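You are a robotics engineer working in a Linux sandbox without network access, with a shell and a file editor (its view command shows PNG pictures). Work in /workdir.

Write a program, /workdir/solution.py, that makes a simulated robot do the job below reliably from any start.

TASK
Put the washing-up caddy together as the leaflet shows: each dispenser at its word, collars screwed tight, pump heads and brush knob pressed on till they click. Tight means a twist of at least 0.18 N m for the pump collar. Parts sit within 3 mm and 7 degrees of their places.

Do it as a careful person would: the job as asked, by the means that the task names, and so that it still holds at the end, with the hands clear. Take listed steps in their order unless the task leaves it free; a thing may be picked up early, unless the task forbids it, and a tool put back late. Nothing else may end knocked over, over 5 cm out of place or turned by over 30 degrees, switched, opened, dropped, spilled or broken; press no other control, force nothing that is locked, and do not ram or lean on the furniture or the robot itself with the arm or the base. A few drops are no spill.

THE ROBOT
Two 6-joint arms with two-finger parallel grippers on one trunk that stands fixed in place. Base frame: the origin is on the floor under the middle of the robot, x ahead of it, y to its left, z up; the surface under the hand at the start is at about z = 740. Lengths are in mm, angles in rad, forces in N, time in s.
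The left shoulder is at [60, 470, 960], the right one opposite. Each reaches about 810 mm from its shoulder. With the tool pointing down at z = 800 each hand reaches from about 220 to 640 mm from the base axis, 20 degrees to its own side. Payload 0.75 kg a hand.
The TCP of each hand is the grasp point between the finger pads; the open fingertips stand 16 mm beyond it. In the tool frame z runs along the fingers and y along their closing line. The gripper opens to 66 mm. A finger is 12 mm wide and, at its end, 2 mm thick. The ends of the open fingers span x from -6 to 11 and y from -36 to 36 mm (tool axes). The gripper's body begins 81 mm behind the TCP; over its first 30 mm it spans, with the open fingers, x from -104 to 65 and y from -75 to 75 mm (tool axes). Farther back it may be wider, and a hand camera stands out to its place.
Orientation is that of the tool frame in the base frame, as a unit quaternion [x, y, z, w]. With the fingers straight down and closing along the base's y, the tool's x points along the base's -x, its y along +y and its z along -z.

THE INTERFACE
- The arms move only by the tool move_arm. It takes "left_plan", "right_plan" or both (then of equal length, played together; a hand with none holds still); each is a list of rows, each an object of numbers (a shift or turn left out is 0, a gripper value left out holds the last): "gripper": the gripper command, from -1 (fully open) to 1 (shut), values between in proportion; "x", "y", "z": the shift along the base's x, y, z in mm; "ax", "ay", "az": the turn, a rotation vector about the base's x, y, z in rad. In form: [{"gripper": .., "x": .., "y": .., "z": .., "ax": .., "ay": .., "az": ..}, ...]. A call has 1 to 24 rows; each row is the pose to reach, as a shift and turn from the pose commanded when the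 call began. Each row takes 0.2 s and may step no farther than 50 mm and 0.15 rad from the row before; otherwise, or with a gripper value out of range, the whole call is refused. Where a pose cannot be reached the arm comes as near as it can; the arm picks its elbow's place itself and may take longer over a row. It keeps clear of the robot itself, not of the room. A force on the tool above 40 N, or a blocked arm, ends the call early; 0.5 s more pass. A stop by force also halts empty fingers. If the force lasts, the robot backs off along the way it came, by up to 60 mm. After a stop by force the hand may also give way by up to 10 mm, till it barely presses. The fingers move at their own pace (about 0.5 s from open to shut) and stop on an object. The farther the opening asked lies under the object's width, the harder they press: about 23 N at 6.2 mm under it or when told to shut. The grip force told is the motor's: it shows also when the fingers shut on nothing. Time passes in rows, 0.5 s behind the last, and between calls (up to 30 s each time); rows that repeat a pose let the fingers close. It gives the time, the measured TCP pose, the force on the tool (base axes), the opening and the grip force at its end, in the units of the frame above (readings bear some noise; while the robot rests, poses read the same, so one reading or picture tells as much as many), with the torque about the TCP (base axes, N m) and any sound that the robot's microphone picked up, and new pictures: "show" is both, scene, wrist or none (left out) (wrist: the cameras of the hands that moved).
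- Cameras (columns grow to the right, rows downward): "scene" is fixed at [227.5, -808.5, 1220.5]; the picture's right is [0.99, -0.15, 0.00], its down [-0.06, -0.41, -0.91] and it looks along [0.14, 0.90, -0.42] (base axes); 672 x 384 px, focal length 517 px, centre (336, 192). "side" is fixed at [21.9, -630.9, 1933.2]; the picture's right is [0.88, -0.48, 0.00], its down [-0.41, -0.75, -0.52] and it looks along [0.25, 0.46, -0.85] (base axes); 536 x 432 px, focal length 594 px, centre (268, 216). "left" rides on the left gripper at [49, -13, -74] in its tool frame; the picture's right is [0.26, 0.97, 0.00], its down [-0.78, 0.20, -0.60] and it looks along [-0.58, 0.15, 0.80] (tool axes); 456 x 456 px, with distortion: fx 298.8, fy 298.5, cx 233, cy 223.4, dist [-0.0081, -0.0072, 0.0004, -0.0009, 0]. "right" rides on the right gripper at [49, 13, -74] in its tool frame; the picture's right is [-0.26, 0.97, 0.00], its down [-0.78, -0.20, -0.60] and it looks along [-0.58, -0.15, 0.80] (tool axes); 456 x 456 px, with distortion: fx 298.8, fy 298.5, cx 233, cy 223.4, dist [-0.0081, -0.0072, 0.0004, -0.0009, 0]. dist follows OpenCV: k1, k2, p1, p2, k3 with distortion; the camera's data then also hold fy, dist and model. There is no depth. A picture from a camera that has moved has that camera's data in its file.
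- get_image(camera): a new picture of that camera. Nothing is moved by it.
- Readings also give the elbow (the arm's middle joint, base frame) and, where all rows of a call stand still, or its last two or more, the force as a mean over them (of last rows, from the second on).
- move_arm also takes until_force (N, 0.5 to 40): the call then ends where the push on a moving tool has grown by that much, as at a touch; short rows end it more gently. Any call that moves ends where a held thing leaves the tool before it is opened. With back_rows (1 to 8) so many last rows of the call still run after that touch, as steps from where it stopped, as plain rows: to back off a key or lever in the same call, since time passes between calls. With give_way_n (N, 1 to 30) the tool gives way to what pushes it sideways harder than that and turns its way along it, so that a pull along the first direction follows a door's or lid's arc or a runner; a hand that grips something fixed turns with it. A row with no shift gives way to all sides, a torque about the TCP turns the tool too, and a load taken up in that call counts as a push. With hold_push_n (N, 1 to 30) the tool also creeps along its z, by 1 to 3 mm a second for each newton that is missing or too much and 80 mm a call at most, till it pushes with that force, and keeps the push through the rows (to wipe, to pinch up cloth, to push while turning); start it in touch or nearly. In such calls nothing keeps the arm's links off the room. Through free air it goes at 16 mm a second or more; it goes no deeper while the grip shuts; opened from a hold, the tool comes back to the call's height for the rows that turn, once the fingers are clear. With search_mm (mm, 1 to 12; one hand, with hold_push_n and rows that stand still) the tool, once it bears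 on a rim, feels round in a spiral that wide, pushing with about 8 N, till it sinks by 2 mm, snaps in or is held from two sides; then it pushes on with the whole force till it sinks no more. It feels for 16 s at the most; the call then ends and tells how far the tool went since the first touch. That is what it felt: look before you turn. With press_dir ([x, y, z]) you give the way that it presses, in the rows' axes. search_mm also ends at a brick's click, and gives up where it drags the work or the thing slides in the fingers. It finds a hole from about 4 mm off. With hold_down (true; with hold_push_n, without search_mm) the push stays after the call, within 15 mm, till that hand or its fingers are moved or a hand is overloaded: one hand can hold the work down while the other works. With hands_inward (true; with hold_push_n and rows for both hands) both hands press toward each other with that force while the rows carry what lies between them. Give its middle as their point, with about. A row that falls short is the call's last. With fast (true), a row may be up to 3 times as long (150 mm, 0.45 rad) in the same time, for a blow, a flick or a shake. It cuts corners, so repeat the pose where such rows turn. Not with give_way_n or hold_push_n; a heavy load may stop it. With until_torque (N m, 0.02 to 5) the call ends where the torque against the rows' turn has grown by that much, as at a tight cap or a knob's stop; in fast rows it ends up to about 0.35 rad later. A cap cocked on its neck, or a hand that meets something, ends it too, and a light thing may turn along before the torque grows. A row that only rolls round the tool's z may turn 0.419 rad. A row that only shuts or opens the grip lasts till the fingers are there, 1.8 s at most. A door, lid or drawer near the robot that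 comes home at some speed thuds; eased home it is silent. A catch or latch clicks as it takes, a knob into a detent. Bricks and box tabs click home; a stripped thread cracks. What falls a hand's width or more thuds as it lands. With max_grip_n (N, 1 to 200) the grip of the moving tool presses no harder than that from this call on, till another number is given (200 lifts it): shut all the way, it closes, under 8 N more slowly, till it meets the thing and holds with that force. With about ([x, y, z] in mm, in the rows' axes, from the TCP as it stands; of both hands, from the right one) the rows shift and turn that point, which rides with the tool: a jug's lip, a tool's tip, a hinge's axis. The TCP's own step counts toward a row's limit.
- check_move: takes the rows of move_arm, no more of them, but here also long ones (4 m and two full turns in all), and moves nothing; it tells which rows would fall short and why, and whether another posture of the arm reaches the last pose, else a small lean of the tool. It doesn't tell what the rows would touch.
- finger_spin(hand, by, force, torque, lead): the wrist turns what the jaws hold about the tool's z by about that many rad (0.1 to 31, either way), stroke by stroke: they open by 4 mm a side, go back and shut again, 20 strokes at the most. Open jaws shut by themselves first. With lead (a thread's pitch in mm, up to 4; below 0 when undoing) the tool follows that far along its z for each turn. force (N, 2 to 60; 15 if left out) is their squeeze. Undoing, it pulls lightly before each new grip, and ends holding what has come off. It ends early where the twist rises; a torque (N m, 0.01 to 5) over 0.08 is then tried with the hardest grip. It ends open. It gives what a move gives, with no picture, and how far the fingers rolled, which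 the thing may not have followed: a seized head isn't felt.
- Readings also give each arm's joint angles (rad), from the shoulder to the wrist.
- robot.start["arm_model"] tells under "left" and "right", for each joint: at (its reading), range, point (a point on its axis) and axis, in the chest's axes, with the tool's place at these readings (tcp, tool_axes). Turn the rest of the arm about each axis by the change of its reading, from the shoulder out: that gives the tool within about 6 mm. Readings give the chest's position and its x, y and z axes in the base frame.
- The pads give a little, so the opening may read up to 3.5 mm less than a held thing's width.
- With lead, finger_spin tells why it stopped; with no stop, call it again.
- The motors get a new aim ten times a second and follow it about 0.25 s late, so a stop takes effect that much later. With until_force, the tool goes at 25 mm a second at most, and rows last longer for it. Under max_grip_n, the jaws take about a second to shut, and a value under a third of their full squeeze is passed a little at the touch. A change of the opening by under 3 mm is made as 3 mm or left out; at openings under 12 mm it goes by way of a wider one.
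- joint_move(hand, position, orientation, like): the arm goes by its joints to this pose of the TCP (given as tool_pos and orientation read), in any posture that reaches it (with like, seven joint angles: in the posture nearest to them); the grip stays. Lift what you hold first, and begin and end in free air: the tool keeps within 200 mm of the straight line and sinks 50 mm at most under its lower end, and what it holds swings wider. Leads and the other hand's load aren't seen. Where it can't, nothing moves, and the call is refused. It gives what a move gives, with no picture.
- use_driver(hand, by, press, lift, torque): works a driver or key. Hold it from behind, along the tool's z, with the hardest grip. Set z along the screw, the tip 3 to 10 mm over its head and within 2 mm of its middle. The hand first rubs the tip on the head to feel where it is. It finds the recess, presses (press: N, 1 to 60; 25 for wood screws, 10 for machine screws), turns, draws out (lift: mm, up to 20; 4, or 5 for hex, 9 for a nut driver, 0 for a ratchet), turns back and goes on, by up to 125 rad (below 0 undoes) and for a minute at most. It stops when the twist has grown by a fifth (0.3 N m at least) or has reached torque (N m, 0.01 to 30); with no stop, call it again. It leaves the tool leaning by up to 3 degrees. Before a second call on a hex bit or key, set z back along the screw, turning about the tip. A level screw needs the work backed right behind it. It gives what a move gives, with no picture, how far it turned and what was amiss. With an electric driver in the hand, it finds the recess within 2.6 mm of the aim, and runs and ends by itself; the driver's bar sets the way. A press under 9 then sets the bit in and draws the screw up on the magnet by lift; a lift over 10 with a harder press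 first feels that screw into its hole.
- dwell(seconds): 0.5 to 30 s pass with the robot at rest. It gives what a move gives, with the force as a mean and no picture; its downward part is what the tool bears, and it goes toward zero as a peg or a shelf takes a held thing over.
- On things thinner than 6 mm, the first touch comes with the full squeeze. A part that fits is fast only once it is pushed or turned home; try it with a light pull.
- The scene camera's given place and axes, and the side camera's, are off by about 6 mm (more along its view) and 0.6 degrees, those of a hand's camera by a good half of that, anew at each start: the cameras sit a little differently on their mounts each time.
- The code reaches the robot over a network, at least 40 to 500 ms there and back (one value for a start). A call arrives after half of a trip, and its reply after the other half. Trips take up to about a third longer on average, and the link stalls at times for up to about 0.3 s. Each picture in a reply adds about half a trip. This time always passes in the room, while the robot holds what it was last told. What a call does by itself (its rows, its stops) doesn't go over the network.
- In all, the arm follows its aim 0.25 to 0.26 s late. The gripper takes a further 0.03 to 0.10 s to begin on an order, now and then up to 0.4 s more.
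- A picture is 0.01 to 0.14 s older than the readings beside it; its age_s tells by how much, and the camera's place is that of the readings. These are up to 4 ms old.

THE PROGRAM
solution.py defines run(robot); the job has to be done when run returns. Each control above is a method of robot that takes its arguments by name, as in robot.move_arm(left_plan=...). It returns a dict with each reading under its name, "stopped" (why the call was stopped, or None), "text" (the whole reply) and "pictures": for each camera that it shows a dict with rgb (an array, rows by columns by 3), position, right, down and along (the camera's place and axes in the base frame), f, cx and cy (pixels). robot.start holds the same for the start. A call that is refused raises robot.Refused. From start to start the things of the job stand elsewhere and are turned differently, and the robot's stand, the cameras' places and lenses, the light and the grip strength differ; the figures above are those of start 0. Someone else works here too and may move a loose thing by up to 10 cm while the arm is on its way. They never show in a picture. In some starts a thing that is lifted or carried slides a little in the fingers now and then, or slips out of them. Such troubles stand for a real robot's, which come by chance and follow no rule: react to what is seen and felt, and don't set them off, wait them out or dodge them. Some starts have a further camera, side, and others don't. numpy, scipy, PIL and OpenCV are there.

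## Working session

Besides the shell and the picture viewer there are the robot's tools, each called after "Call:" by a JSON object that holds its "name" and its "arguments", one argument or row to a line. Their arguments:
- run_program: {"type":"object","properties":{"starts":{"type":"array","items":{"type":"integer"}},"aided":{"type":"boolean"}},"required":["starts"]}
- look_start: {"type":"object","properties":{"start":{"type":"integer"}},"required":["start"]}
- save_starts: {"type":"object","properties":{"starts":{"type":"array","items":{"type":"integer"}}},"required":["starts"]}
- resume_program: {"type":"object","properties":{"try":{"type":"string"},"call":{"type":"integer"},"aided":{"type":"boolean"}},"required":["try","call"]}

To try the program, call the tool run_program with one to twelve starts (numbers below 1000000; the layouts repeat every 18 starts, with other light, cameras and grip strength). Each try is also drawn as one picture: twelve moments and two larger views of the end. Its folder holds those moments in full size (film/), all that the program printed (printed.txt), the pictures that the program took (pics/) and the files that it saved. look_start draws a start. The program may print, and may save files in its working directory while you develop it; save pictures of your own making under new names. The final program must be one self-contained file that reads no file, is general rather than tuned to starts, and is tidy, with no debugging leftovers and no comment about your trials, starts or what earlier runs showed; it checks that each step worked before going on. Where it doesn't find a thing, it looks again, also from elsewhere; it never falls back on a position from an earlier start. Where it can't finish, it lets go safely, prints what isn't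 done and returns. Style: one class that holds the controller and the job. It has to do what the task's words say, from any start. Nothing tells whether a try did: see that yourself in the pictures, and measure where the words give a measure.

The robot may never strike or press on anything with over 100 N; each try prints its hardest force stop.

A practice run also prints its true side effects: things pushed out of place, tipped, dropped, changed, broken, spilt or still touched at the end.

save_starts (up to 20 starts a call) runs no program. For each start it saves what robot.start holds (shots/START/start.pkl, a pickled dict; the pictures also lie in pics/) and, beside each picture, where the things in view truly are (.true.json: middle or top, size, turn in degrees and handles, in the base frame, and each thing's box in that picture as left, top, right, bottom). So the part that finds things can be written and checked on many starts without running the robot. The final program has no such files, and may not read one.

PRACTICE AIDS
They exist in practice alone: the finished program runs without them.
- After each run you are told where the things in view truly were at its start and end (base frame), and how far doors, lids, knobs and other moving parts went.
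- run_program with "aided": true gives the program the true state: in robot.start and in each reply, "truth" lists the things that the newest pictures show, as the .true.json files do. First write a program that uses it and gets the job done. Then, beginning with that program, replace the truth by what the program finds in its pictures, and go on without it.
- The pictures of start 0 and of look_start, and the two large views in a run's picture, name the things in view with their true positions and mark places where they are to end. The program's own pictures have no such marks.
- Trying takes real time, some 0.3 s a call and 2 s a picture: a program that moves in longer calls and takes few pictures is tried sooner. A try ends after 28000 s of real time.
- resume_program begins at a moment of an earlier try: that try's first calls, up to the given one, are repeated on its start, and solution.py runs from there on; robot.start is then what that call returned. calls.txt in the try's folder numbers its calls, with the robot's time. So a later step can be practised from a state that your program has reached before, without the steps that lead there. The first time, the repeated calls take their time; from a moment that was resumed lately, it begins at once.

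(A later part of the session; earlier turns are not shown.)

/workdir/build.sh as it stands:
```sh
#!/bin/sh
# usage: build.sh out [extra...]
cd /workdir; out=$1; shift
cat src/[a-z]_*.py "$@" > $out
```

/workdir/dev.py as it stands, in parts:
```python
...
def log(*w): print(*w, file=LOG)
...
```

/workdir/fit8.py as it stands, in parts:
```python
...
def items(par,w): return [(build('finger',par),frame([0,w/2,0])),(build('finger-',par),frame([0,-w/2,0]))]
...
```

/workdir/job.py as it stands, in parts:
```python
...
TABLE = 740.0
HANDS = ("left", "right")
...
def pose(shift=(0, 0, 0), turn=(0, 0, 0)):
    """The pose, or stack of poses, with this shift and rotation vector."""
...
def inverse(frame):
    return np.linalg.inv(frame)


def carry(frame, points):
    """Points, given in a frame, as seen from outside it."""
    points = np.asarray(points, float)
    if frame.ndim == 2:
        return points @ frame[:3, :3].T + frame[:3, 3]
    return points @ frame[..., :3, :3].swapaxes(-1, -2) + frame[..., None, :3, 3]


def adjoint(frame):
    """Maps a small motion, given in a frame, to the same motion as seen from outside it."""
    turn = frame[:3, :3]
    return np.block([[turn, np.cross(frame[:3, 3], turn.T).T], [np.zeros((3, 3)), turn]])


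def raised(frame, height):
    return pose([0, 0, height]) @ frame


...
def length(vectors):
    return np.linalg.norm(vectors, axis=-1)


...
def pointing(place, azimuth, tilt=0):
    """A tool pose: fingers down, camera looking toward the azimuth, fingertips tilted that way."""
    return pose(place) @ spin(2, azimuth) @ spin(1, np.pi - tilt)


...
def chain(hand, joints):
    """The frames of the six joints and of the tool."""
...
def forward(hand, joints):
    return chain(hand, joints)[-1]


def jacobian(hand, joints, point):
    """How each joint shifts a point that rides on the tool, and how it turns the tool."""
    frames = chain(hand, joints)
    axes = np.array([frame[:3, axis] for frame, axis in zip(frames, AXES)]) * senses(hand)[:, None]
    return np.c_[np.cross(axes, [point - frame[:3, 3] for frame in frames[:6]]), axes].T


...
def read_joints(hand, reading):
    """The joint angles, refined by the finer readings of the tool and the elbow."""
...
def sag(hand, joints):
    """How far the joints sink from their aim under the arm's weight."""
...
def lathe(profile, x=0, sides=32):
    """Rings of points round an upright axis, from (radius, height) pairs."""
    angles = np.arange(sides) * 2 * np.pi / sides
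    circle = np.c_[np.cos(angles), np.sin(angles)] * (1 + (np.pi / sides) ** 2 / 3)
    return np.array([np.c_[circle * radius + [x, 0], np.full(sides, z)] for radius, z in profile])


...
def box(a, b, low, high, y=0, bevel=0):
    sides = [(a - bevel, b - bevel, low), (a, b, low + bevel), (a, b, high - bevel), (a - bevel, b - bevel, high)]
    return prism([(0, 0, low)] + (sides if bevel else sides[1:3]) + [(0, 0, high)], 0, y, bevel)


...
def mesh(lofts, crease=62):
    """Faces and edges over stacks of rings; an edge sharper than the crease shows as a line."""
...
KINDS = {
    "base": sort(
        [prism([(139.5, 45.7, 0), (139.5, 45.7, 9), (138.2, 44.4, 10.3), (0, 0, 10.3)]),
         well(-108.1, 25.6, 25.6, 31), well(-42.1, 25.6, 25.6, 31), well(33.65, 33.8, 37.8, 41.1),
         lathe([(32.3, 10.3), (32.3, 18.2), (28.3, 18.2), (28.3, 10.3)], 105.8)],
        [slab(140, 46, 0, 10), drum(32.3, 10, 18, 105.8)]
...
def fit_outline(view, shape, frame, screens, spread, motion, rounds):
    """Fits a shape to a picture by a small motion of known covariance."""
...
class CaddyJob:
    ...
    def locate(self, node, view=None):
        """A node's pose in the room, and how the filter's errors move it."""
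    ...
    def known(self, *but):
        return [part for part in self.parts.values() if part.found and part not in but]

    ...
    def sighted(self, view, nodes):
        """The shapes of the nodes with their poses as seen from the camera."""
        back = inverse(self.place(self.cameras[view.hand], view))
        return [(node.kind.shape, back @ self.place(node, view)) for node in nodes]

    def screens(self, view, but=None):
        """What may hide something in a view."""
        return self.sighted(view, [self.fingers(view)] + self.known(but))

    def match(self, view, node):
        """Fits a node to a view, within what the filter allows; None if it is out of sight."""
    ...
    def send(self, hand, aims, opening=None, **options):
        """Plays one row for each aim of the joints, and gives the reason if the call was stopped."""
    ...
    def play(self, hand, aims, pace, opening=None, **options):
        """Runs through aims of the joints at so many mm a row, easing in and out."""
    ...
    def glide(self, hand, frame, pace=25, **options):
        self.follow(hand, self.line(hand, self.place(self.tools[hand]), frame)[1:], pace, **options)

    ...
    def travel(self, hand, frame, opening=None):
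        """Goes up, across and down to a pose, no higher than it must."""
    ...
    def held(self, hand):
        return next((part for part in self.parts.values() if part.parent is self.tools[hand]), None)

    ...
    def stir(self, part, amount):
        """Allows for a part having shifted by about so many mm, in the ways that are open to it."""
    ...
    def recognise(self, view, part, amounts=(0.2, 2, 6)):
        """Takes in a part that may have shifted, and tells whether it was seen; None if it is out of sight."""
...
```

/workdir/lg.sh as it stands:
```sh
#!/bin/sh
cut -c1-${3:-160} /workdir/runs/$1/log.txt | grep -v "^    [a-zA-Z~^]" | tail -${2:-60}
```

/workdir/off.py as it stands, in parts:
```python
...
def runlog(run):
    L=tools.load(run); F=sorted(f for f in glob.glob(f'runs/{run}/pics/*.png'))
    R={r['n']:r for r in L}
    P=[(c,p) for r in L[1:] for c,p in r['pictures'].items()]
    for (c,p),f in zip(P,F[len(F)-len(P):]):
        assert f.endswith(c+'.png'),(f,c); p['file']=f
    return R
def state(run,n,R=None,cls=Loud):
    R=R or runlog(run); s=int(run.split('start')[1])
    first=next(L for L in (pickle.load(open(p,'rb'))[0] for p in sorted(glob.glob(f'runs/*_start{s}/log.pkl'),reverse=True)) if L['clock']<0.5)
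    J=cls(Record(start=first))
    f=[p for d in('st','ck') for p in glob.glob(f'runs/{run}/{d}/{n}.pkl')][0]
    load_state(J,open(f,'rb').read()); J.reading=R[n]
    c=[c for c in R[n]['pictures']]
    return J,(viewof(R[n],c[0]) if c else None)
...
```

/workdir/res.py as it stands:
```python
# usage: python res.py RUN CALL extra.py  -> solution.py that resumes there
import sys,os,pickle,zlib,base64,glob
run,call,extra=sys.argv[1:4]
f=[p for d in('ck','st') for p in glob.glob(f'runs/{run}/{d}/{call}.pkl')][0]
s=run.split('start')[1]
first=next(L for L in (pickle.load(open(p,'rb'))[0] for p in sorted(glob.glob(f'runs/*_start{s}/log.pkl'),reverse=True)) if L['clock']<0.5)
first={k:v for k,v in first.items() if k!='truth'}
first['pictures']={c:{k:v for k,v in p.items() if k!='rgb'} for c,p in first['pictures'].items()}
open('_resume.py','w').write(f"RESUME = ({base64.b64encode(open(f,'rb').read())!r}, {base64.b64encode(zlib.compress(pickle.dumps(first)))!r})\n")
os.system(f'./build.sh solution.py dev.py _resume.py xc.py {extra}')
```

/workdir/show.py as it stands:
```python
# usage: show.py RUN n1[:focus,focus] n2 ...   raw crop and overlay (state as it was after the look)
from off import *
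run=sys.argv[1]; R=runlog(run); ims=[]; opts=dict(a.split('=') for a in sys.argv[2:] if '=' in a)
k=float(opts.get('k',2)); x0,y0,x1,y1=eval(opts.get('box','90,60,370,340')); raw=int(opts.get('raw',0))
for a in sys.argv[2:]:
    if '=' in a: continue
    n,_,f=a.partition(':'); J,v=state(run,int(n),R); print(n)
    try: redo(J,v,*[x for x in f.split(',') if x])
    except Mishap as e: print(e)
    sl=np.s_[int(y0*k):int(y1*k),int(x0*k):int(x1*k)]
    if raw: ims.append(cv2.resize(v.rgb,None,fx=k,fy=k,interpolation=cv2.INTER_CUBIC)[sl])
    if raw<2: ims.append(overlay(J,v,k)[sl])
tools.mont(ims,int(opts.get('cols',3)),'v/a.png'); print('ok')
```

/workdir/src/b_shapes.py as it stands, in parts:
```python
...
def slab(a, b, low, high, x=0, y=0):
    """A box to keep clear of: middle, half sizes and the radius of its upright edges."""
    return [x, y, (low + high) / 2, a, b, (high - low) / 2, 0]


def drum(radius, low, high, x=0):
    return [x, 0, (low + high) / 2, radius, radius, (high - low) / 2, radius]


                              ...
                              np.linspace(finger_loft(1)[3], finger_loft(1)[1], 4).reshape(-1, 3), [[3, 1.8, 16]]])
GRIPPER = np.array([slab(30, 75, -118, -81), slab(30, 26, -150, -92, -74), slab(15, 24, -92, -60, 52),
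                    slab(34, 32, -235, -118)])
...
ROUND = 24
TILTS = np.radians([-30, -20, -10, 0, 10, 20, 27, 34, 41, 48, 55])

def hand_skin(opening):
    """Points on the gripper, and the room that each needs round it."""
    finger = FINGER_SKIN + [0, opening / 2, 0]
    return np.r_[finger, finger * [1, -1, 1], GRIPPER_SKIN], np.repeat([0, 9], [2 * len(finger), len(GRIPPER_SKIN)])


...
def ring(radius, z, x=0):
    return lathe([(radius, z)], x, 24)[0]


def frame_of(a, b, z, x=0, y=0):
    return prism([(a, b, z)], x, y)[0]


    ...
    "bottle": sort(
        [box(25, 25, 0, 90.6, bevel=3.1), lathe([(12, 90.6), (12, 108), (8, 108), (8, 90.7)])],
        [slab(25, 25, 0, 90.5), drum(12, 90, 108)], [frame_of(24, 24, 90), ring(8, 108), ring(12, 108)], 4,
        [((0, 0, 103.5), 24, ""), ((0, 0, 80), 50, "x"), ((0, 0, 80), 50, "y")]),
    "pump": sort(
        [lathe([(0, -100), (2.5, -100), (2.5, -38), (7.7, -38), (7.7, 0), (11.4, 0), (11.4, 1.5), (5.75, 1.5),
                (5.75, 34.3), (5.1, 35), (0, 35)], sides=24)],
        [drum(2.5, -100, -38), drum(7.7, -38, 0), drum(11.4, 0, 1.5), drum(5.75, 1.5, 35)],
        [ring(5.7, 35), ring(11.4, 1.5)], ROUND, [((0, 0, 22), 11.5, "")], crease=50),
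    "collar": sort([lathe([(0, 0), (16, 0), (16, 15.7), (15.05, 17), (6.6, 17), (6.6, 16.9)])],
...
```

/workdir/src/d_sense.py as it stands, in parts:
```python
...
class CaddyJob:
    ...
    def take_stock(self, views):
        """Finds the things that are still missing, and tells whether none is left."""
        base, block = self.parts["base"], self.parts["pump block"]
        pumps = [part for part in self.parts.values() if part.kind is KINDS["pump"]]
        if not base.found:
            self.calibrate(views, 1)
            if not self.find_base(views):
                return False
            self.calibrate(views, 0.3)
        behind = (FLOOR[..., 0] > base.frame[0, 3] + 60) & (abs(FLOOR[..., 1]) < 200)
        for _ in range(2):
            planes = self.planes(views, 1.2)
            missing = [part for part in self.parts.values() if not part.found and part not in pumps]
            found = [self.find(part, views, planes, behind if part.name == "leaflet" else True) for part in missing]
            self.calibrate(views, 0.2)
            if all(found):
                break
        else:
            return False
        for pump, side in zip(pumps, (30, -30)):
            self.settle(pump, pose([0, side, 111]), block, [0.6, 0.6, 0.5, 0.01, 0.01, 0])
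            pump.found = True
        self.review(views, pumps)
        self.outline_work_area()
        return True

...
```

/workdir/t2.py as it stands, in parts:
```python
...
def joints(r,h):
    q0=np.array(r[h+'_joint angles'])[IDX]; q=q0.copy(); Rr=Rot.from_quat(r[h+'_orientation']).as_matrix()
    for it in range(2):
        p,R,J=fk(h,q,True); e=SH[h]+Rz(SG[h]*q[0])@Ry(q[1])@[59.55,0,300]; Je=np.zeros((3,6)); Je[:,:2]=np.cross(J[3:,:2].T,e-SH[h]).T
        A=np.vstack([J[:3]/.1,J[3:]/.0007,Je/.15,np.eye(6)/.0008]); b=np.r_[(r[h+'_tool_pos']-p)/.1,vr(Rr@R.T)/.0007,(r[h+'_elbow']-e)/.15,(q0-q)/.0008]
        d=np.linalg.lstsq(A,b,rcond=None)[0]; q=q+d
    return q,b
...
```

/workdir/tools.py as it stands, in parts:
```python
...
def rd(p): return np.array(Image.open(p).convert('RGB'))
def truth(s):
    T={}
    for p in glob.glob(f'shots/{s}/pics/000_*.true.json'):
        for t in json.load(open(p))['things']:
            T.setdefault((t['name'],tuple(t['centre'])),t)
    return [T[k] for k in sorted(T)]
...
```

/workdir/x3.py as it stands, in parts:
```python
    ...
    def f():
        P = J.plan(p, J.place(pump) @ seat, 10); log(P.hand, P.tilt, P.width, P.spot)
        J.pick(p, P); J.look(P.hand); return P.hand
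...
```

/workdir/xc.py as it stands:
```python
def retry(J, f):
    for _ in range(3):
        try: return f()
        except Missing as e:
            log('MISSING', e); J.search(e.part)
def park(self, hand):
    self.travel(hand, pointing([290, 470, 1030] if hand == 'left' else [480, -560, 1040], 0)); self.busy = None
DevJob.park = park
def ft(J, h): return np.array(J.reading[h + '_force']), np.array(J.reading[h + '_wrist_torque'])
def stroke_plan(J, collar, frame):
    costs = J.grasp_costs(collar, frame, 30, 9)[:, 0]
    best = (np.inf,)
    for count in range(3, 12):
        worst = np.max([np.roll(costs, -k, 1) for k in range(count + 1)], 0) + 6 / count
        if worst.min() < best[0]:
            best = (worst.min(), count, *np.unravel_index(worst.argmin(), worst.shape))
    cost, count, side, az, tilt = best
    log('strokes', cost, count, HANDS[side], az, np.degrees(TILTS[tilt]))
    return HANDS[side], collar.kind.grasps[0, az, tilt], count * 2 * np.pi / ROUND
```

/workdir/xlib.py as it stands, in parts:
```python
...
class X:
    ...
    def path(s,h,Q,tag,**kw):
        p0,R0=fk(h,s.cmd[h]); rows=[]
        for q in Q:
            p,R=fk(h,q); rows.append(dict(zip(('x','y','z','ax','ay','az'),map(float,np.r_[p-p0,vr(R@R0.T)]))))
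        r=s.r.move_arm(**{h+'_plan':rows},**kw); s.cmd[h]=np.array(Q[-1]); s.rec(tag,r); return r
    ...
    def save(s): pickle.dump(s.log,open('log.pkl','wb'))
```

View /workdir/runs/021_start0/film.png

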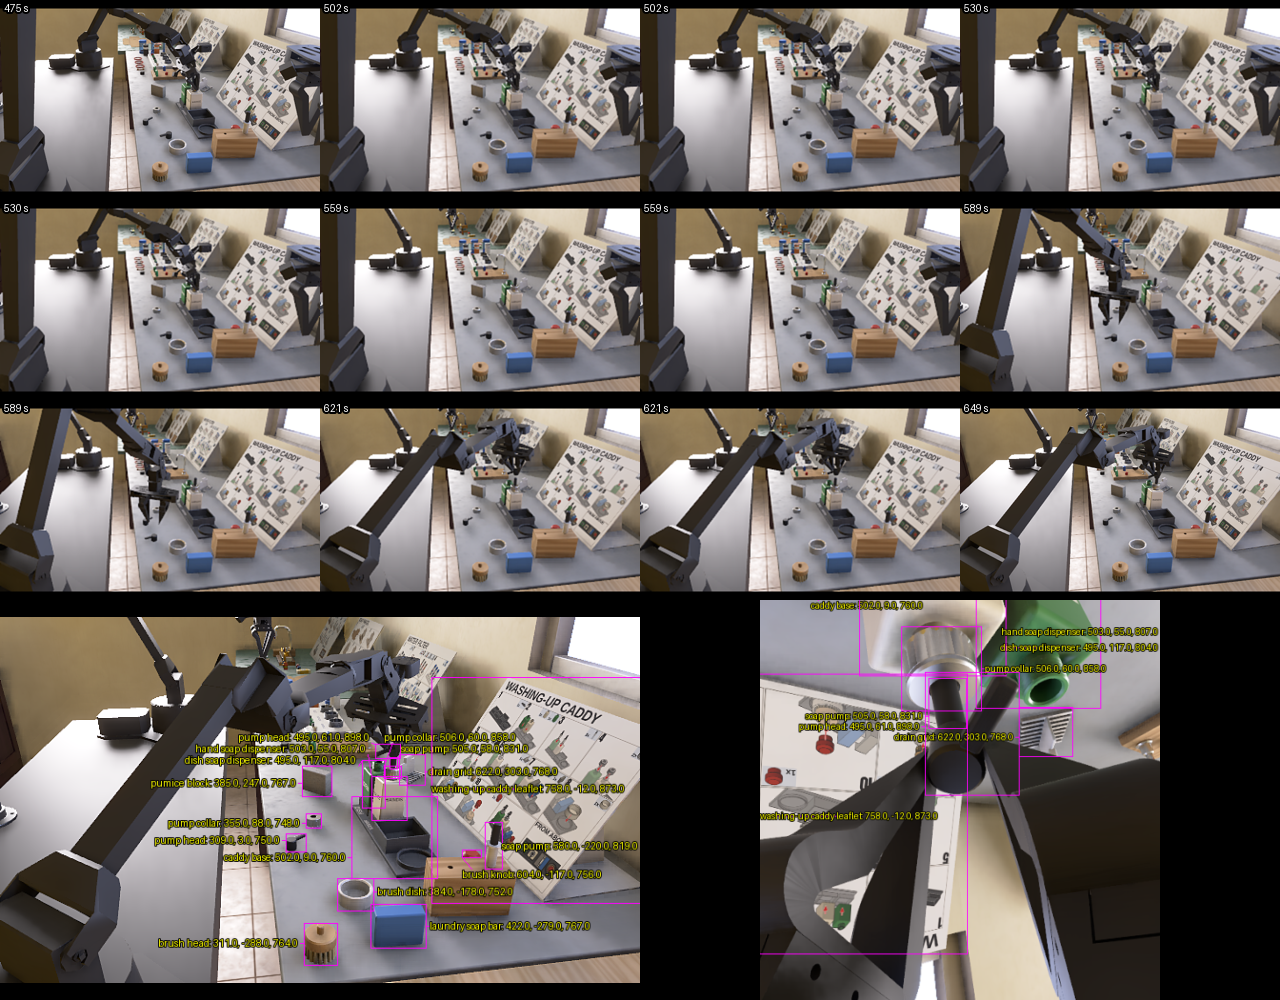

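```bash
cd /workdir; export OMP_NUM_THREADS=1 OPENBLAS_NUM_THREADS=1; python - <<'E'
import tools
seen=set()
for t in tools.truth(0):
    if t['name'] not in seen: seen.add(t['name']); print({k:v for k,v in t.items() if k not in('box',)})
E
python show.py 016_start0 "85:first pump" "101:HANDS dispenser" raw=1 k=4 box=170,0,340,200 cols=4 | tail -1; cp v/a.png v/b.png;  python show.py 018_start0 "120:HANDS dispenser,first pump" raw=1 k=4 box=170,0,340,200 cols=4 | tail -1; cp v/a.png v/c.png; python show.py 021_start0 "303:HANDS dispenser,first pump,first collar" raw=1 k=4 box=130,0,300,200 cols=4 | tail -1; python -c "
import tools,numpy as np
from PIL import Image
Image.fromarray(np.vstack([tools.rd('v/b.png'),np.hstack([tools.rd('v/c.png')[:,:1360],tools.rd('v/a.png')[:,:1360]])])).resize((2040,1200)).save('v/a.png'); print('done')"
```

```text
{'name': 'brush dish', 'centre': [384.0, -178.0, 752.0], 'size': [56.0, 56.0, 24.0], 'yaw': -21.0, 'tilt': 0, 'foot_top_z': [740.0, 764.0]}
{'name': 'brush head', 'centre': [311.0, -288.0, 764.0], 'size': [44.0, 44.0, 48.0], 'yaw': -139.0, 'tilt': 0, 'foot_top_z': [740.0, 788.0]}
{'name': 'brush knob', 'centre': [604.0, -117.0, 756.0], 'size': [32.0, 32.0, 32.0], 'yaw': 68.0, 'tilt': 0, 'foot_top_z': [740.0, 772.0]}
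{'name': 'caddy base', 'centre': [502.0, 9.0, 760.0], 'size': [280.0, 92.0, 40.0], 'yaw': -86.0, 'tilt': 0, 'foot_top_z': [740.0, 780.0]}
{'name': 'dish soap dispenser', 'centre': [417.0, 367.0, 794.0], 'size': [50.0, 50.0, 108.0], 'yaw': -117.0, 'tilt': 0, 'foot_top_z': [740.0, 848.0]}
{'name': 'drain grid', 'centre': [622.0, 303.0, 768.0], 'size': [66.0, 74.0, 56.0], 'yaw': 131.0, 'tilt': 0, 'foot_top_z': [740.0, 796.0]}
{'name': 'hand soap dispenser', 'centre': [321.0, 163.0, 794.0], 'size': [50.0, 50.0, 108.0], 'yaw': -7.0, 'tilt': 0, 'foot_top_z': [740.0, 848.0]}
{'name': 'laundry soap bar', 'centre': [422.0, -279.0, 767.0], 'size': [25.0, 70.0, 54.0], 'yaw': 87.0, 'tilt': 0, 'foot_top_z': [740.0, 794.0]}
{'name': 'pumice block', 'centre': [385.0, 247.0, 767.0], 'size': [25.0, 70.0, 54.0], 'yaw': 45.0, 'tilt': 0, 'foot_top_z': [740.0, 794.0]}
{'name': 'pump block', 'centre': [550.0, -217.0, 776.0], 'size': [56.0, 120.0, 72.0], 'yaw': -97.0, 'tilt': 0, 'foot_top_z': [740.0, 812.0]}
{'name': 'pump collar', 'centre': [355.0, 88.0, 748.0], 'size': [32.0, 32.0, 17.0], 'yaw': -33.0, 'tilt': 0, 'foot_top_z': [740.0, 757.0]}
{'name': 'pump head', 'centre': [309.0, 3.0, 750.0], 'size': [21.0, 45.0, 20.0], 'yaw': 125.0, 'tilt': 0, 'foot_top_z': [740.0, 760.0]}
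{'name': 'soap pump', 'centre': [520.0, -213.0, 819.0], 'size': [23.0, 23.0, 135.0], 'yaw': -97.0, 'tilt': 0, 'foot_top_z': [751.0, 886.0]}
ok
ok
ok
done
```

View /workdir/v/a.png

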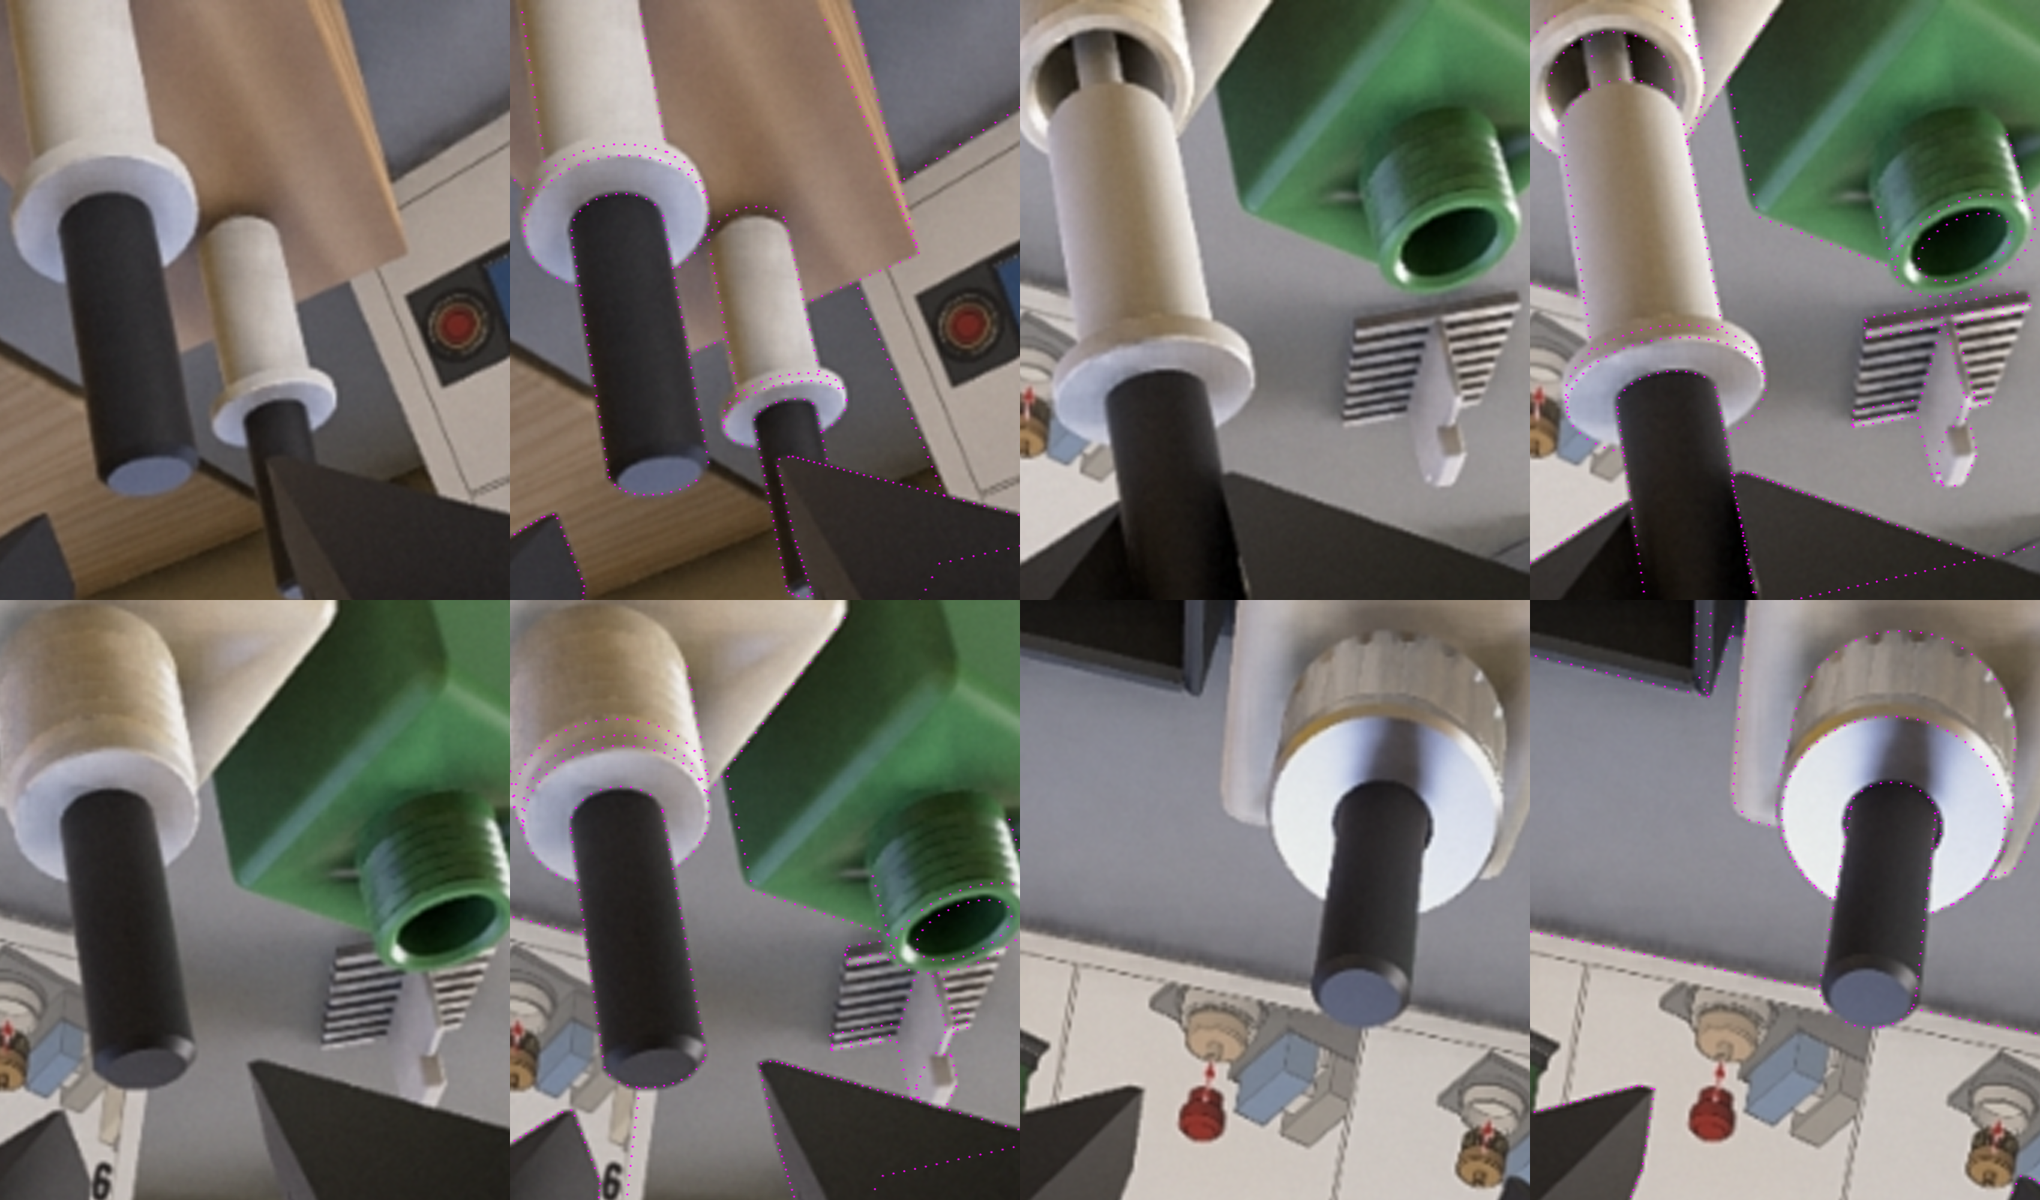

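```bash
cd /workdir; export OMP_NUM_THREADS=1 OPENBLAS_NUM_THREADS=1; cat > fs.py <<'E'
# generic refinement of a shape's dimensions over saved close-ups
from off import *
class Quiet(CaddyJob): pass
def gather(runs,kind,maxd=260,every=1,least=30):
    out=[]
    for run in runs:
        R=runlog(run)
        for n in sorted(int(os.path.basename(f)[:-4]) for f in glob.glob(f'runs/{run}/st/*.pkl'))[::every]:
            J,v=state(run,n,R,Quiet)
            if v is None: continue
            ps=[p for p in J.known() if p.kind is KINDS[kind] and length(J.sighted(v,[p])[0][1][:3,3])<maxd]
            if not ps: continue
            for p in [J.held(v.hand)]*bool(J.held(v.hand)): J.recognise(v,p)
            for p in ps:
                if J.recognise(v,p):
                    J.stir(p,1.5); f=J.match(v,p)
                    if f and f.count>=least and f.quality>0.4:
                        frame,own=J.locate(p,v); sl=adjoint(inverse(frame))@(own-J.locate(J.cameras[v.hand],v)[1])
                        out.append(Record(tag=(run,n,p.name),v=v,frame=J.sighted(v,[p])[0][1],screens=J.screens(v,p),spread=sl@J.spread@sl.T+np.diag([.02]*3+[1e-5]*3)))
    return out
def score(S,shape):
    F=[fit_outline(s.v,shape,s.frame,s.screens,s.spread,np.zeros(6),[(2,1.5,1),(1,.7,.6)]) for s in S]
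    return np.average([f.quality for f in F],weights=[np.sqrt(f.count)+1e-9 for f in F])
def refine(S,make,par,steps=(0.5,0.25,0.12),fixed=()):
    best=score(S,make(**par)); print(len(S),'views',best)
    for st in steps:
        for k in par:
            if k in fixed: continue
            for d in (st,-st):
                moved=False
                while True:
                    q=dict(par); q[k]+=d; s=score(S,make(**q))
                    if s>best+3e-4: best,par,moved=s,q,True
                    else: break
                if moved: break
        print(round(best,3),{k:round(v,2) for k,v in par.items()},flush=True)
    return par
E
cat > t15.py <<'E'
from fs import *
if sys.argv[1]=='pump':
    S=gather(['016_start0','017_start0','018_start0','021_start0'],'pump',170,1,60)[::2]
    refine(S,lambda rt,lb,rb,rf,tf,rs,top,ch,rc:mesh([lathe([(0,-98),(rt,-98),(rt,-lb),(rb,-lb),(rb,0),(rf,0),(rf,tf),(rs,tf),(rs,top-ch),(rs-rc,top),(0,top)],sides=24)],40),
      dict(rt=2.5,lb=37,rb=7.7,rf=11.4,tf=3,rs=6,top=37,ch=1,rc=1),fixed=('top',))
else:
    S=gather(['015_start0','016_start0','017_start0'],'bottle',230,1,50)
    refine(S,lambda h,bv,rn,ri,ch,a:mesh([box(a,a,0,h,bevel=bv),lathe([(rn,h),(rn,108-ch),(rn-ch,108),(ri,108),(ri,h+.1)])],40),dict(h=90.6,bv=3.1,rn=12,ri=8.8,ch=.5,a=25),fixed=('a',))
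    refine(S,lambda h,bv,rn,ri,ch,a:mesh([box(a,a,0,h,bevel=bv),lathe([(rn,h),(rn,108-ch),(rn-ch,108),(ri,108),(ri,h+.1)])],62),dict(h=90.6,bv=3.1,rn=12,ri=8.8,ch=.5,a=25),fixed=('a',))
E
python t15.py pump > v/p.txt 2>&1 & python t15.py bottle; wait; cat v/p.txt
```

```text
19 views 0.4979253347047556
0.578 {'h': 90.6, 'bv': 3.1, 'rn': 12, 'ri': 9.3, 'ch': 1.0, 'a': 25}
0.583 {'h': 90.35, 'bv': 3.35, 'rn': 12, 'ri': 9.3, 'ch': 1.0, 'a': 25}
0.59 {'h': 90.59, 'bv': 3.35, 'rn': 12, 'ri': 9.42, 'ch': 1.0, 'a': 25}
19 views 0.7023336524205694
0.775 {'h': 90.6, 'bv': 3.1, 'rn': 12, 'ri': 9.3, 'ch': 1.0, 'a': 25}
0.783 {'h': 90.35, 'bv': 3.1, 'rn': 12, 'ri': 9.3, 'ch': 1.0, 'a': 25}
0.794 {'h': 90.35, 'bv': 3.1, 'rn': 12, 'ri': 9.42, 'ch': 1.0, 'a': 25}
5 views 0.635548644577081
0.704 {'rt': 2.0, 'lb': 34.0, 'rb': 7.7, 'rf': 11.4, 'tf': 3, 'rs': 6, 'top': 37, 'ch': 1, 'rc': 1}
0.751 {'rt': 2.25, 'lb': 34.0, 'rb': 7.95, 'rf': 11.4, 'tf': 3, 'rs': 5.75, 'top': 37, 'ch': 1, 'rc': 1}
0.769 {'rt': 2.25, 'lb': 34.12, 'rb': 7.95, 'rf': 11.28, 'tf': 3.12, 'rs': 5.75, 'top': 37, 'ch': 1, 'rc': 1}
```

```bash
cd /workdir; export OMP_NUM_THREADS=1 OPENBLAS_NUM_THREADS=1; python - <<'E'
from off import *
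R=runlog('021_start0')
for n in range(348,358):
    r=R[n]; print(n,r['clock'],r['right_tool_pos'],r['right_force'],list(r['call'][1])[1:])
print(R[352]['text'][-700:] if 0 else [l for l in R[352]['text'].split('\n') if not l.startswith(('left','chest'))])
E
```

```text
348 631.9 [502.9, 53.7, 915.0] [-8.8, -10.3, 2.2] []
349 632.8 [502.9, 53.7, 915.0] [-9.0, -9.4, 2.4] ['show']
350 635.8 [504.1, 54.7, 914.9] [4.2, 5.9, 9.9] ['hold_push_n', 'press_dir']
351 636.8 [504.1, 54.7, 914.9] [4.2, 4.9, 10.4] ['show']
352 639.7 [504.7, 55.0, 915.1] [4.6, 4.1, 11.2] ['hold_push_n', 'press_dir']
353 640.7 [504.7, 55.0, 915.1] [3.2, 4.2, 11.5] ['show']
354 643.5 [505.7, 55.8, 915.0] [3.2, 4.2, 15.3] ['hold_push_n', 'press_dir']
355 644.5 [505.8, 55.8, 915.0] [3.0, 3.6, 15.2] ['show']
356 647.4 [507.2, 57.8, 915.2] [0.3, 1.4, 19.6] ['hold_push_n', 'press_dir']
357 648.3 [507.4, 58.0, 915.1] [4.6, 7.0, 20.8] ['show']
['clock: 639.7', 'right_tool_pos: [504.7, 55.0, 915.1]', 'right_orientation: [-0.354, 0.899, 0.126, 0.227]', 'right_force: [4.6, 4.1, 11.2]', 'right_mean force: [5.59, 6.79, 12.17]', 'right_wrist_torque: [-0.24, 0.18, -0.04]', 'right_grip_width: 20.0', 'right_grip_force: 23.3', 'right_joint angles: [0.866, 1.047, 0.0, 0.428, 0.01, 1.143, 0.113]', 'right_elbow: [248.0, -249.9, 1059.0]', "right joints allow a turn about the tool's z of: [2.967, -3.142]"]
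```

```bash
cd /workdir; python - <<'E'
s=open('src/b_shapes.py').read()
s=s.replace('''[box(25, 25, 0, 90.6, bevel=3.1), lathe([(12, 90.6), (12, 108), (8, 108), (8, 90.7)])],
        [slab(25, 25, 0, 90.5), drum(12, 90, 108)], [frame_of(24, 24, 90), ring(8, 108), ring(12, 108)], 4,''','''[box(25, 25, 0, 90.4, bevel=3.1), lathe([(12, 90.4), (12, 107), (11, 108), (9.4, 108), (9.4, 90.5)])],
        [slab(25, 25, 0, 90.5), drum(12, 90, 108)], [frame_of(24, 24, 90), ring(9, 108), ring(12, 108)], 4,''')
s=s.replace('''[lathe([(0, -100), (2.5, -100), (2.5, -38), (7.7, -38), (7.7, 0), (11.4, 0), (11.4, 1.5), (5.75, 1.5),
                (5.75, 34.3), (5.1, 35), (0, 35)], sides=24)],
        [drum(2.5, -100, -38), drum(7.7, -38, 0), drum(11.4, 0, 1.5), drum(5.75, 1.5, 35)],
        [ring(5.7, 35), ring(11.4, 1.5)], ROUND, [((0, 0, 22), 11.5, "")], crease=50),''','''[lathe([(0, -98), (2.3, -98), (2.3, -34), (8, -34), (8, 0), (11.4, 0), (11.4, 3.1), (5.8, 3.1),
                (5.8, 36), (4.8, 37), (0, 37)], sides=24)],
        [drum(2.3, -98, -34), drum(8, -34, 0), drum(11.4, 0, 3), drum(5.8, 3, 37)],
        [ring(5.7, 37), ring(11.4, 3)], ROUND, [((0, 0, 24), 12, ""), ((0, 0, -20), 16, "")], crease=40),''')
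s=s.replace('slab(15, 24, -92, -60, 52)','slab(14, 24, -92, -65, 51)').replace('np.repeat([0, 9], [2','np.repeat([0, 7], [2')
s=s.replace('TILTS = np.radians([-30, -20, -10, 0, 10, 20, 27, 34, 41, 48, 55])','TILTS = np.radians(np.arange(-30, 66, 5))')
open('src/b_shapes.py','w').write(s)
s=open('src/d_sense.py').read()
s=s.replace('pose([0, side, 111])','pose([0, side, 109])')
open('src/d_sense.py','w').write(s)
E
cat > x3.py <<'E'
def experiment(J):
    h = 'left'; arm = J.arms[h]
    K = np.array([100, 140, 120, 25, 40, 10]) * 1000.
    for (x, y, az, tilt) in ((320, 180, -0.8, 0.0), (420, 370, 0.3, 0.5)):
        f = pointing([x, y, TABLE], az, tilt) @ pose([-3, 0, -16])
        J.travel(h, raised(f, 15), 0)
        J.glide(h, raised(f, -2), 5, free=False)
        a0, q0 = arm.aim.copy(), arm.joints.copy()
        Jc = jacobian(h, q0, carry(forward(h, q0), [3, 0, 16]))[:3]
        for F in ([0, 0, -5], [0, 0, -10], [0, 0, -15], [3, 0, -15], [-3, 0, -15], [0, 3, -15], [0, -3, -15], [0, 0, -20], [0, 0, -10], [0, 0, 0]):
            try: J.play(h, [a0 + Jc.T @ F / K], 6)
            except Mishap as e: log(e); break
            log(F, 'tip', carry(forward(h, arm.joints), [3, 0, 16]) - carry(forward(h, q0), [3, 0, 16]), *ft(J, h), np.round(1000 * (arm.aim - arm.joints)))
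        if tilt:
            for fo in (10, 20):
                J.send(h, [arm.aim] * 15, hold_push_n=fo, press_dir=[0, 0, -1])
                log('builtin', fo, 'tip', carry(forward(h, arm.joints), [3, 0, 16]) - carry(forward(h, q0), [3, 0, 16]), *ft(J, h))
        else:
            J.glide(h, raised(f, 30), 10)
E
python res.py 015_start0 79 x3.py
```

```text
(no output)
```

Call:
{"name": "resume_program", "arguments": {
  "try": "015_start0",
  "call": 79,
  "aided": true
}}

```text
start 0: the program ran to its end; ended at 164 s after 10 calls; force stops 2, the hardest at 48 N; side effects: none; picture: runs/022_start0/film.png
truly, at the start (base frame, mm): caddy base middle [502.0, 9.0, 760.0], turned -86.0 degrees; dish soap dispenser middle [417.0, 367.0, 794.0], turned -117.0 degrees; soap pump middle [520.0, -213.0, 819.0], turned -97.0 degrees; hand soap dispenser middle [321.0, 163.0, 794.0], turned -7.0 degrees; soap pump middle [580.0, -220.0, 819.0], turned -97.0 degrees; drain grid middle [622.0, 303.0, 768.0], turned 131.0 degrees; pumice block middle [385.0, 247.0, 767.0], turned 45.0 degrees; laundry soap bar middle [422.0, -279.0, 767.0], turned 87.0 degrees; brush dish middle [384.0, -178.0, 752.0], turned -21.0 degrees; brush head middle [311.0, -288.0, 764.0], turned -139.0 degrees; pump collar middle [409.0, -14.0, 748.0], turned -70.0 degrees; pump head middle [309.0, 3.0, 750.0], turned 125.0 degrees; pump collar middle [355.0, 88.0, 748.0], turned -33.0 degrees; pump head middle [358.0, -108.0, 750.0], turned -72.0 degrees; brush knob middle [604.0, -117.0, 756.0], turned 68.0 degrees; pump block middle [550.0, -217.0, 776.0], turned -97.0 degrees
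truly, at the end (base frame, mm): caddy base middle [502.0, 9.0, 760.0], turned -86.0 degrees; dish soap dispenser middle [494.0, 117.0, 804.0], turned -176.0 degrees; soap pump middle [520.0, -213.0, 819.0], turned -97.0 degrees; hand soap dispenser middle [499.0, 51.0, 804.0], turned 4.0 degrees; soap pump middle [580.0, -220.0, 819.0], turned -97.0 degrees; drain grid middle [622.0, 303.0, 768.0], turned 131.0 degrees; pumice block middle [385.0, 247.0, 767.0], turned 45.0 degrees; laundry soap bar middle [422.0, -279.0, 767.0], turned 87.0 degrees; brush dish middle [384.0, -178.0, 752.0], turned -21.0 degrees; brush head middle [311.0, -288.0, 764.0], turned -139.0 degrees; pump collar middle [409.0, -14.0, 748.0], turned -70.0 degrees; pump head middle [309.0, 3.0, 750.0], turned 125.0 degrees; pump collar middle [355.0, 88.0, 748.0], turned -33.0 degrees; pump head middle [358.0, -108.0, 750.0], turned -72.0 degrees; brush knob middle [604.0, -117.0, 756.0], turned 68.0 degrees; link tube middle [409.0, 472.0, 771.0], turned -90.0 degrees
^^^^^^^^^^^^^^^^^^^^^^^^^^^^^^^^^^^^^^^^^^^^^
  File "solution.py", line 1378, in follow
    CaddyJob.follow(self, hand, postures, pace, opening, free)
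    ~~~~~~~~~~~~~~~^^^^^^^^^^^^^^^^^^^^^^^^^^^^^^^^^^^^^^^^^^^
  File "solution.py", line 972, in follow
    self.play(hand, aims, pace, opening)
    ~~~~~~~~~^^^^^^^^^^^^^^^^^^^^^^^^^^^
  File "solution.py", line 961, in play
    raise Mishap(self.reading["stopped"])
<run_path>.Mishap: stopped in row 6 (left hand): the force on the tool passed its limit at 44 N (the readings are from after the stop); the commanded pose is now the measured one
```

```bash
cd /workdir; ./lg.sh 022_start0 140 250
```

```text
[0, 0, -5] tip [0.3  0.16 0.02] [-6.8  7.6 19.3] [-0.05 -0.08  0.02] [  1.  13.  -1.   1. -13.   2.]
[0, 0, -10] tip [0.49 0.35 0.02] [-1.3  4.1 30.5] [0.37 0.38 0.03] [  2.  27.   6.   2. -14.   0.]
  !! 85 move_arm stopped in row 4 (left hand): the force on the tool passed its limit at 48 N (the readings are from after the stop); the commanded pose is now the measured one ['stops so far: 1, the hardest at 48 N', 'stopped in row 4 (left hand): t
stopped in row 4 (left hand): the force on the tool passed its limit at 48 N (the readings are from after the stop); the commanded pose is now the measured one
  !! 86 move_arm None ['stops so far: 1, the hardest at 48 N']
  !! 87 move_arm None ['stops so far: 1, the hardest at 48 N']
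  !! 88 move_arm None ['stops so far: 1, the hardest at 48 N']
  !! 89 move_arm stopped in row 6 (left hand): the force on the tool passed its limit at 44 N (the readings are from after the stop); the commanded pose is now the measured one ['stops so far: 2, the hardest at 48 N', 'stopped in row 6 (left hand): t
Traceback (most recent call last):
  File "solution.py", line 1399, in run
  File "solution.py", line 1429, in experiment
  File "solution.py", line 999, in glide
  File "solution.py", line 1378, in follow
  File "solution.py", line 972, in follow
  File "solution.py", line 961, in play
<run_path>.Mishap: stopped in row 6 (left hand): the force on the tool passed its limit at 44 N (the readings are from after the stop); the commanded pose is now the measured one
```

```bash
cd /workdir; export OMP_NUM_THREADS=1 OPENBLAS_NUM_THREADS=1; cat > t16.py <<'E'
from off import *
R=runlog('022_start0')
for n in range(80,90):
    r=R[n]; h='left'; q=read_joints(h,r); F=np.array(r[h+'_force']); T=np.array(r[h+'_wrist_torque']); fr=chain(h,q)
    out=[]
    for p in (fr[6][:3,3],fr[4][:3,3]):
        out.append(-jacobian(h,q,p).T@np.r_[F/1000,T])
    print(n,fr[6][:3,3].round(1),F,T,'\n    lag',np.round(1000*(r['aim']+sag(h,q)-q),1) if 'aim' in r else None,'tcp',out[0],'wr',out[1],r['stopped'] and r['stopped'][:30])
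# all free moves: regression of torque on lag
for h in HANDS:
  X=[];Y=[]
  for run in ('015_start0','016_start0','018_start0','019_start0','020_start0'):
    R=runlog(run)
    for n,r in R.items():
        if r.get('hand')==h and 'aim' in r:
            q=read_joints(h,r); F=np.array(r[h+'_force']); T=np.array(r[h+'_wrist_torque']); fr=chain(h,q)
            X.append(r['aim']+sag(h,q)-q); Y.append([-jacobian(h,q,p).T@np.r_[F/1000,T] for p in (fr[6][:3,3],fr[4][:3,3])])
  X,Y=np.array(X),np.array(Y); X,Y=np.diff(X,axis=0),np.diff(Y,axis=0)
  for k in (0,1):
    print(h,k,len(X),'K',np.array([np.polyfit(X[:,j],Y[:,k,j],1)[0] for j in range(6)]),'corr',np.array([np.corrcoef(X[:,j],Y[:,k,j])[0,1] for j in range(6)]))
E
python t16.py
```

```text
80 [500.8  53.3 898.8] [ 0.2 -0.2 -5.2] [-0.18 -0.16  0.02] 
    lag [  1.9 -18.3  -1.4  -1.6  -1.    1.8] tcp [ 0.02 -2.9  -1.54  0.06 -0.01 -0.  ] wr [ 0.01 -2.64 -1.29 -0.03  0.24 -0.  ] None
81 [323.2 189.3 770.7] [ 1.1 -1.4  2.4] [0.15 0.18 0.01] 
    lag [ 4.4 15.3  7.1 -5.5 -7.6  9. ] tcp [-0.05  1.03  0.98 -0.05  0.1  -0.01] wr [-0.05  0.69  0.64 -0.03 -0.23 -0.01] None
82 [322.4 186.4 755.1] [-5.6  6.6  7.2] [0.06 0.1  0.05] 
    lag [  0.9  16.6  -4.6  -0.2 -10.3   3. ] tcp [ 0.19  0.9  -2.54 -0.01 -1.89 -0.05] wr [ 0.2   2.68 -0.76 -0.06 -0.11 -0.05] None
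83 [322.7 186.6 755.1] [-6.8  7.6 19.3] [-0.05 -0.08  0.02] 
    lag [ 1.3 31.5  0.4  0.9 -7.8  1.8] tcp [ 0.09  5.46 -0.8   0.02 -2.08 -0.02] wr [ 0.1   7.63  1.37 -0.    0.09 -0.02] None
84 [322.8 186.8 755.1] [-1.3  4.1 30.5] [0.37 0.38 0.03] 
    lag [ 1.5 45.1  7.8  2.1 -9.2  0.4] tcp [ 0.74 10.46  3.34  0.2  -1.52 -0.03] wr [ 0.75 11.45  4.34 -0.04 -0.53 -0.03] None
85 [323.8 187.7 755.4] [ 0.8 -1.   0.6] [0.03 0.06 0.04] 
    lag [ 4.2 60.  14.   4.  -9.3  1. ] tcp [ 0.    0.43  0.6  -0.06  0.19 -0.04] wr [ 0.    0.18  0.35 -0.05 -0.06 -0.04] stopped in row 4 (left hand): 
86 [320.6 185.7 782.9] [-1.1  0.6 -5.1] [-0.13 -0.24  0.  ] 
    lag [  0.5 -18.9  -6.7  -4.7   4.1   2.8] tcp [-0.16 -1.92 -1.25  0.01  0.06 -0.  ] wr [-0.16 -1.72 -1.05  0.06  0.26 -0.  ] None
87 [318.6 184.6 840.8] [ 0.7  0.  -5.5] [-0.21 -0.16  0.04] 
    lag [  0.3 -15.6 -12.    0.1   7.8  -4.6] tcp [ 0.24 -1.8  -0.82  0.05  0.4  -0.04] wr [ 0.24 -1.94 -0.96 -0.04  0.26 -0.04] None
88 [416.4 383.6 771.5] [-4.4  1.   3.6] [ 0.25 -0.05  0.1 ] 
    lag [  4.8  16.7 -11.9 -27.1   6.6  27.5] tcp [ 0.08  0.4  -1.33 -0.17 -0.58  0.01] wr [-0.17  0.94 -0.79  0.02 -0.27  0.01] None
89 [417.4 383.  760.1] [-2.9 -0.6  6.1] [-0.29  0.27 -0.13] 
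    lag [  2.1  31.6 -16.  -40.2   0.   38.2] tcp [-0.6   1.6  -0.06 -0.02  0.24  0.03] wr [-0.65  1.61 -0.06 -0.03  0.39  0.03] stopped in row 6 (left hand): 
left 0 225 K [153.61   2.02 104.02   6.75 -67.6    2.81] corr [ 0.52  0.02  0.44  0.13 -0.25  0.42]
left 1 225 K [ 32.25 114.42  41.55   0.55  11.09   2.81] corr [0.23 0.87 0.52 0.03 0.29 0.42]
right 0 34 K [ 40.31  43.   174.01   3.62 136.02   2.85] corr [0.12 0.42 0.39 0.08 0.27 0.26]
right 1 34 K [ 53.58 127.43  37.06  -1.68  -2.74   2.85] corr [ 0.2   0.95  0.29 -0.09 -0.04  0.26]
```

```bash
cd /workdir; cat > x3.py <<'E'
def experiment(J):
    h = 'left'; arm = J.arms[h]
    K = np.array([300, 320, 350, 60, 100, 10]) * 1000.
    for (x, y, az, tilt) in ((325, 180, -0.8, 0.55), (325, 180, -1.7, 0.5)):
        f = pointing([x, y, TABLE], az, tilt) @ pose([-3, 0, -16])
        J.travel(h, raised(f, 15), 0)
        J.glide(h, raised(f, 0), 5, free=False)
        a0, q0 = arm.aim.copy(), arm.joints.copy()
        Jc = jacobian(h, q0, carry(forward(h, q0), [3, 0, 16]))[:3]
        for F in ([0, 0, -3], [0, 0, -6], [0, 0, -9], [0, 0, -12], [0, 0, -15], [3, 0, -15], [-3, 0, -15], [0, 3, -15], [0, -3, -15], [0, 0, -20], [0, 0, -10], [0, 0, 0]):
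            try: J.play(h, [a0 + Jc.T @ F / K], 6)
            except Mishap as e: log(e); break
            log(J.robot.n, F, 'tip', carry(forward(h, arm.joints), [3, 0, 16]) - carry(forward(h, q0), [3, 0, 16]), *ft(J, h), np.round(1000 * (arm.aim - arm.joints)))
        if az < -1:
            for fo in (8, 14, 20):
                J.send(h, [arm.aim] * 15, hold_push_n=fo, press_dir=[0, 0, -1])
                log('builtin', fo, 'tip', carry(forward(h, arm.joints), [3, 0, 16]) - carry(forward(h, q0), [3, 0, 16]), *ft(J, h))
        else:
            J.glide(h, raised(f, 30), 10)
E
python res.py 015_start0 79 x3.py
```

```text
(no output)
```

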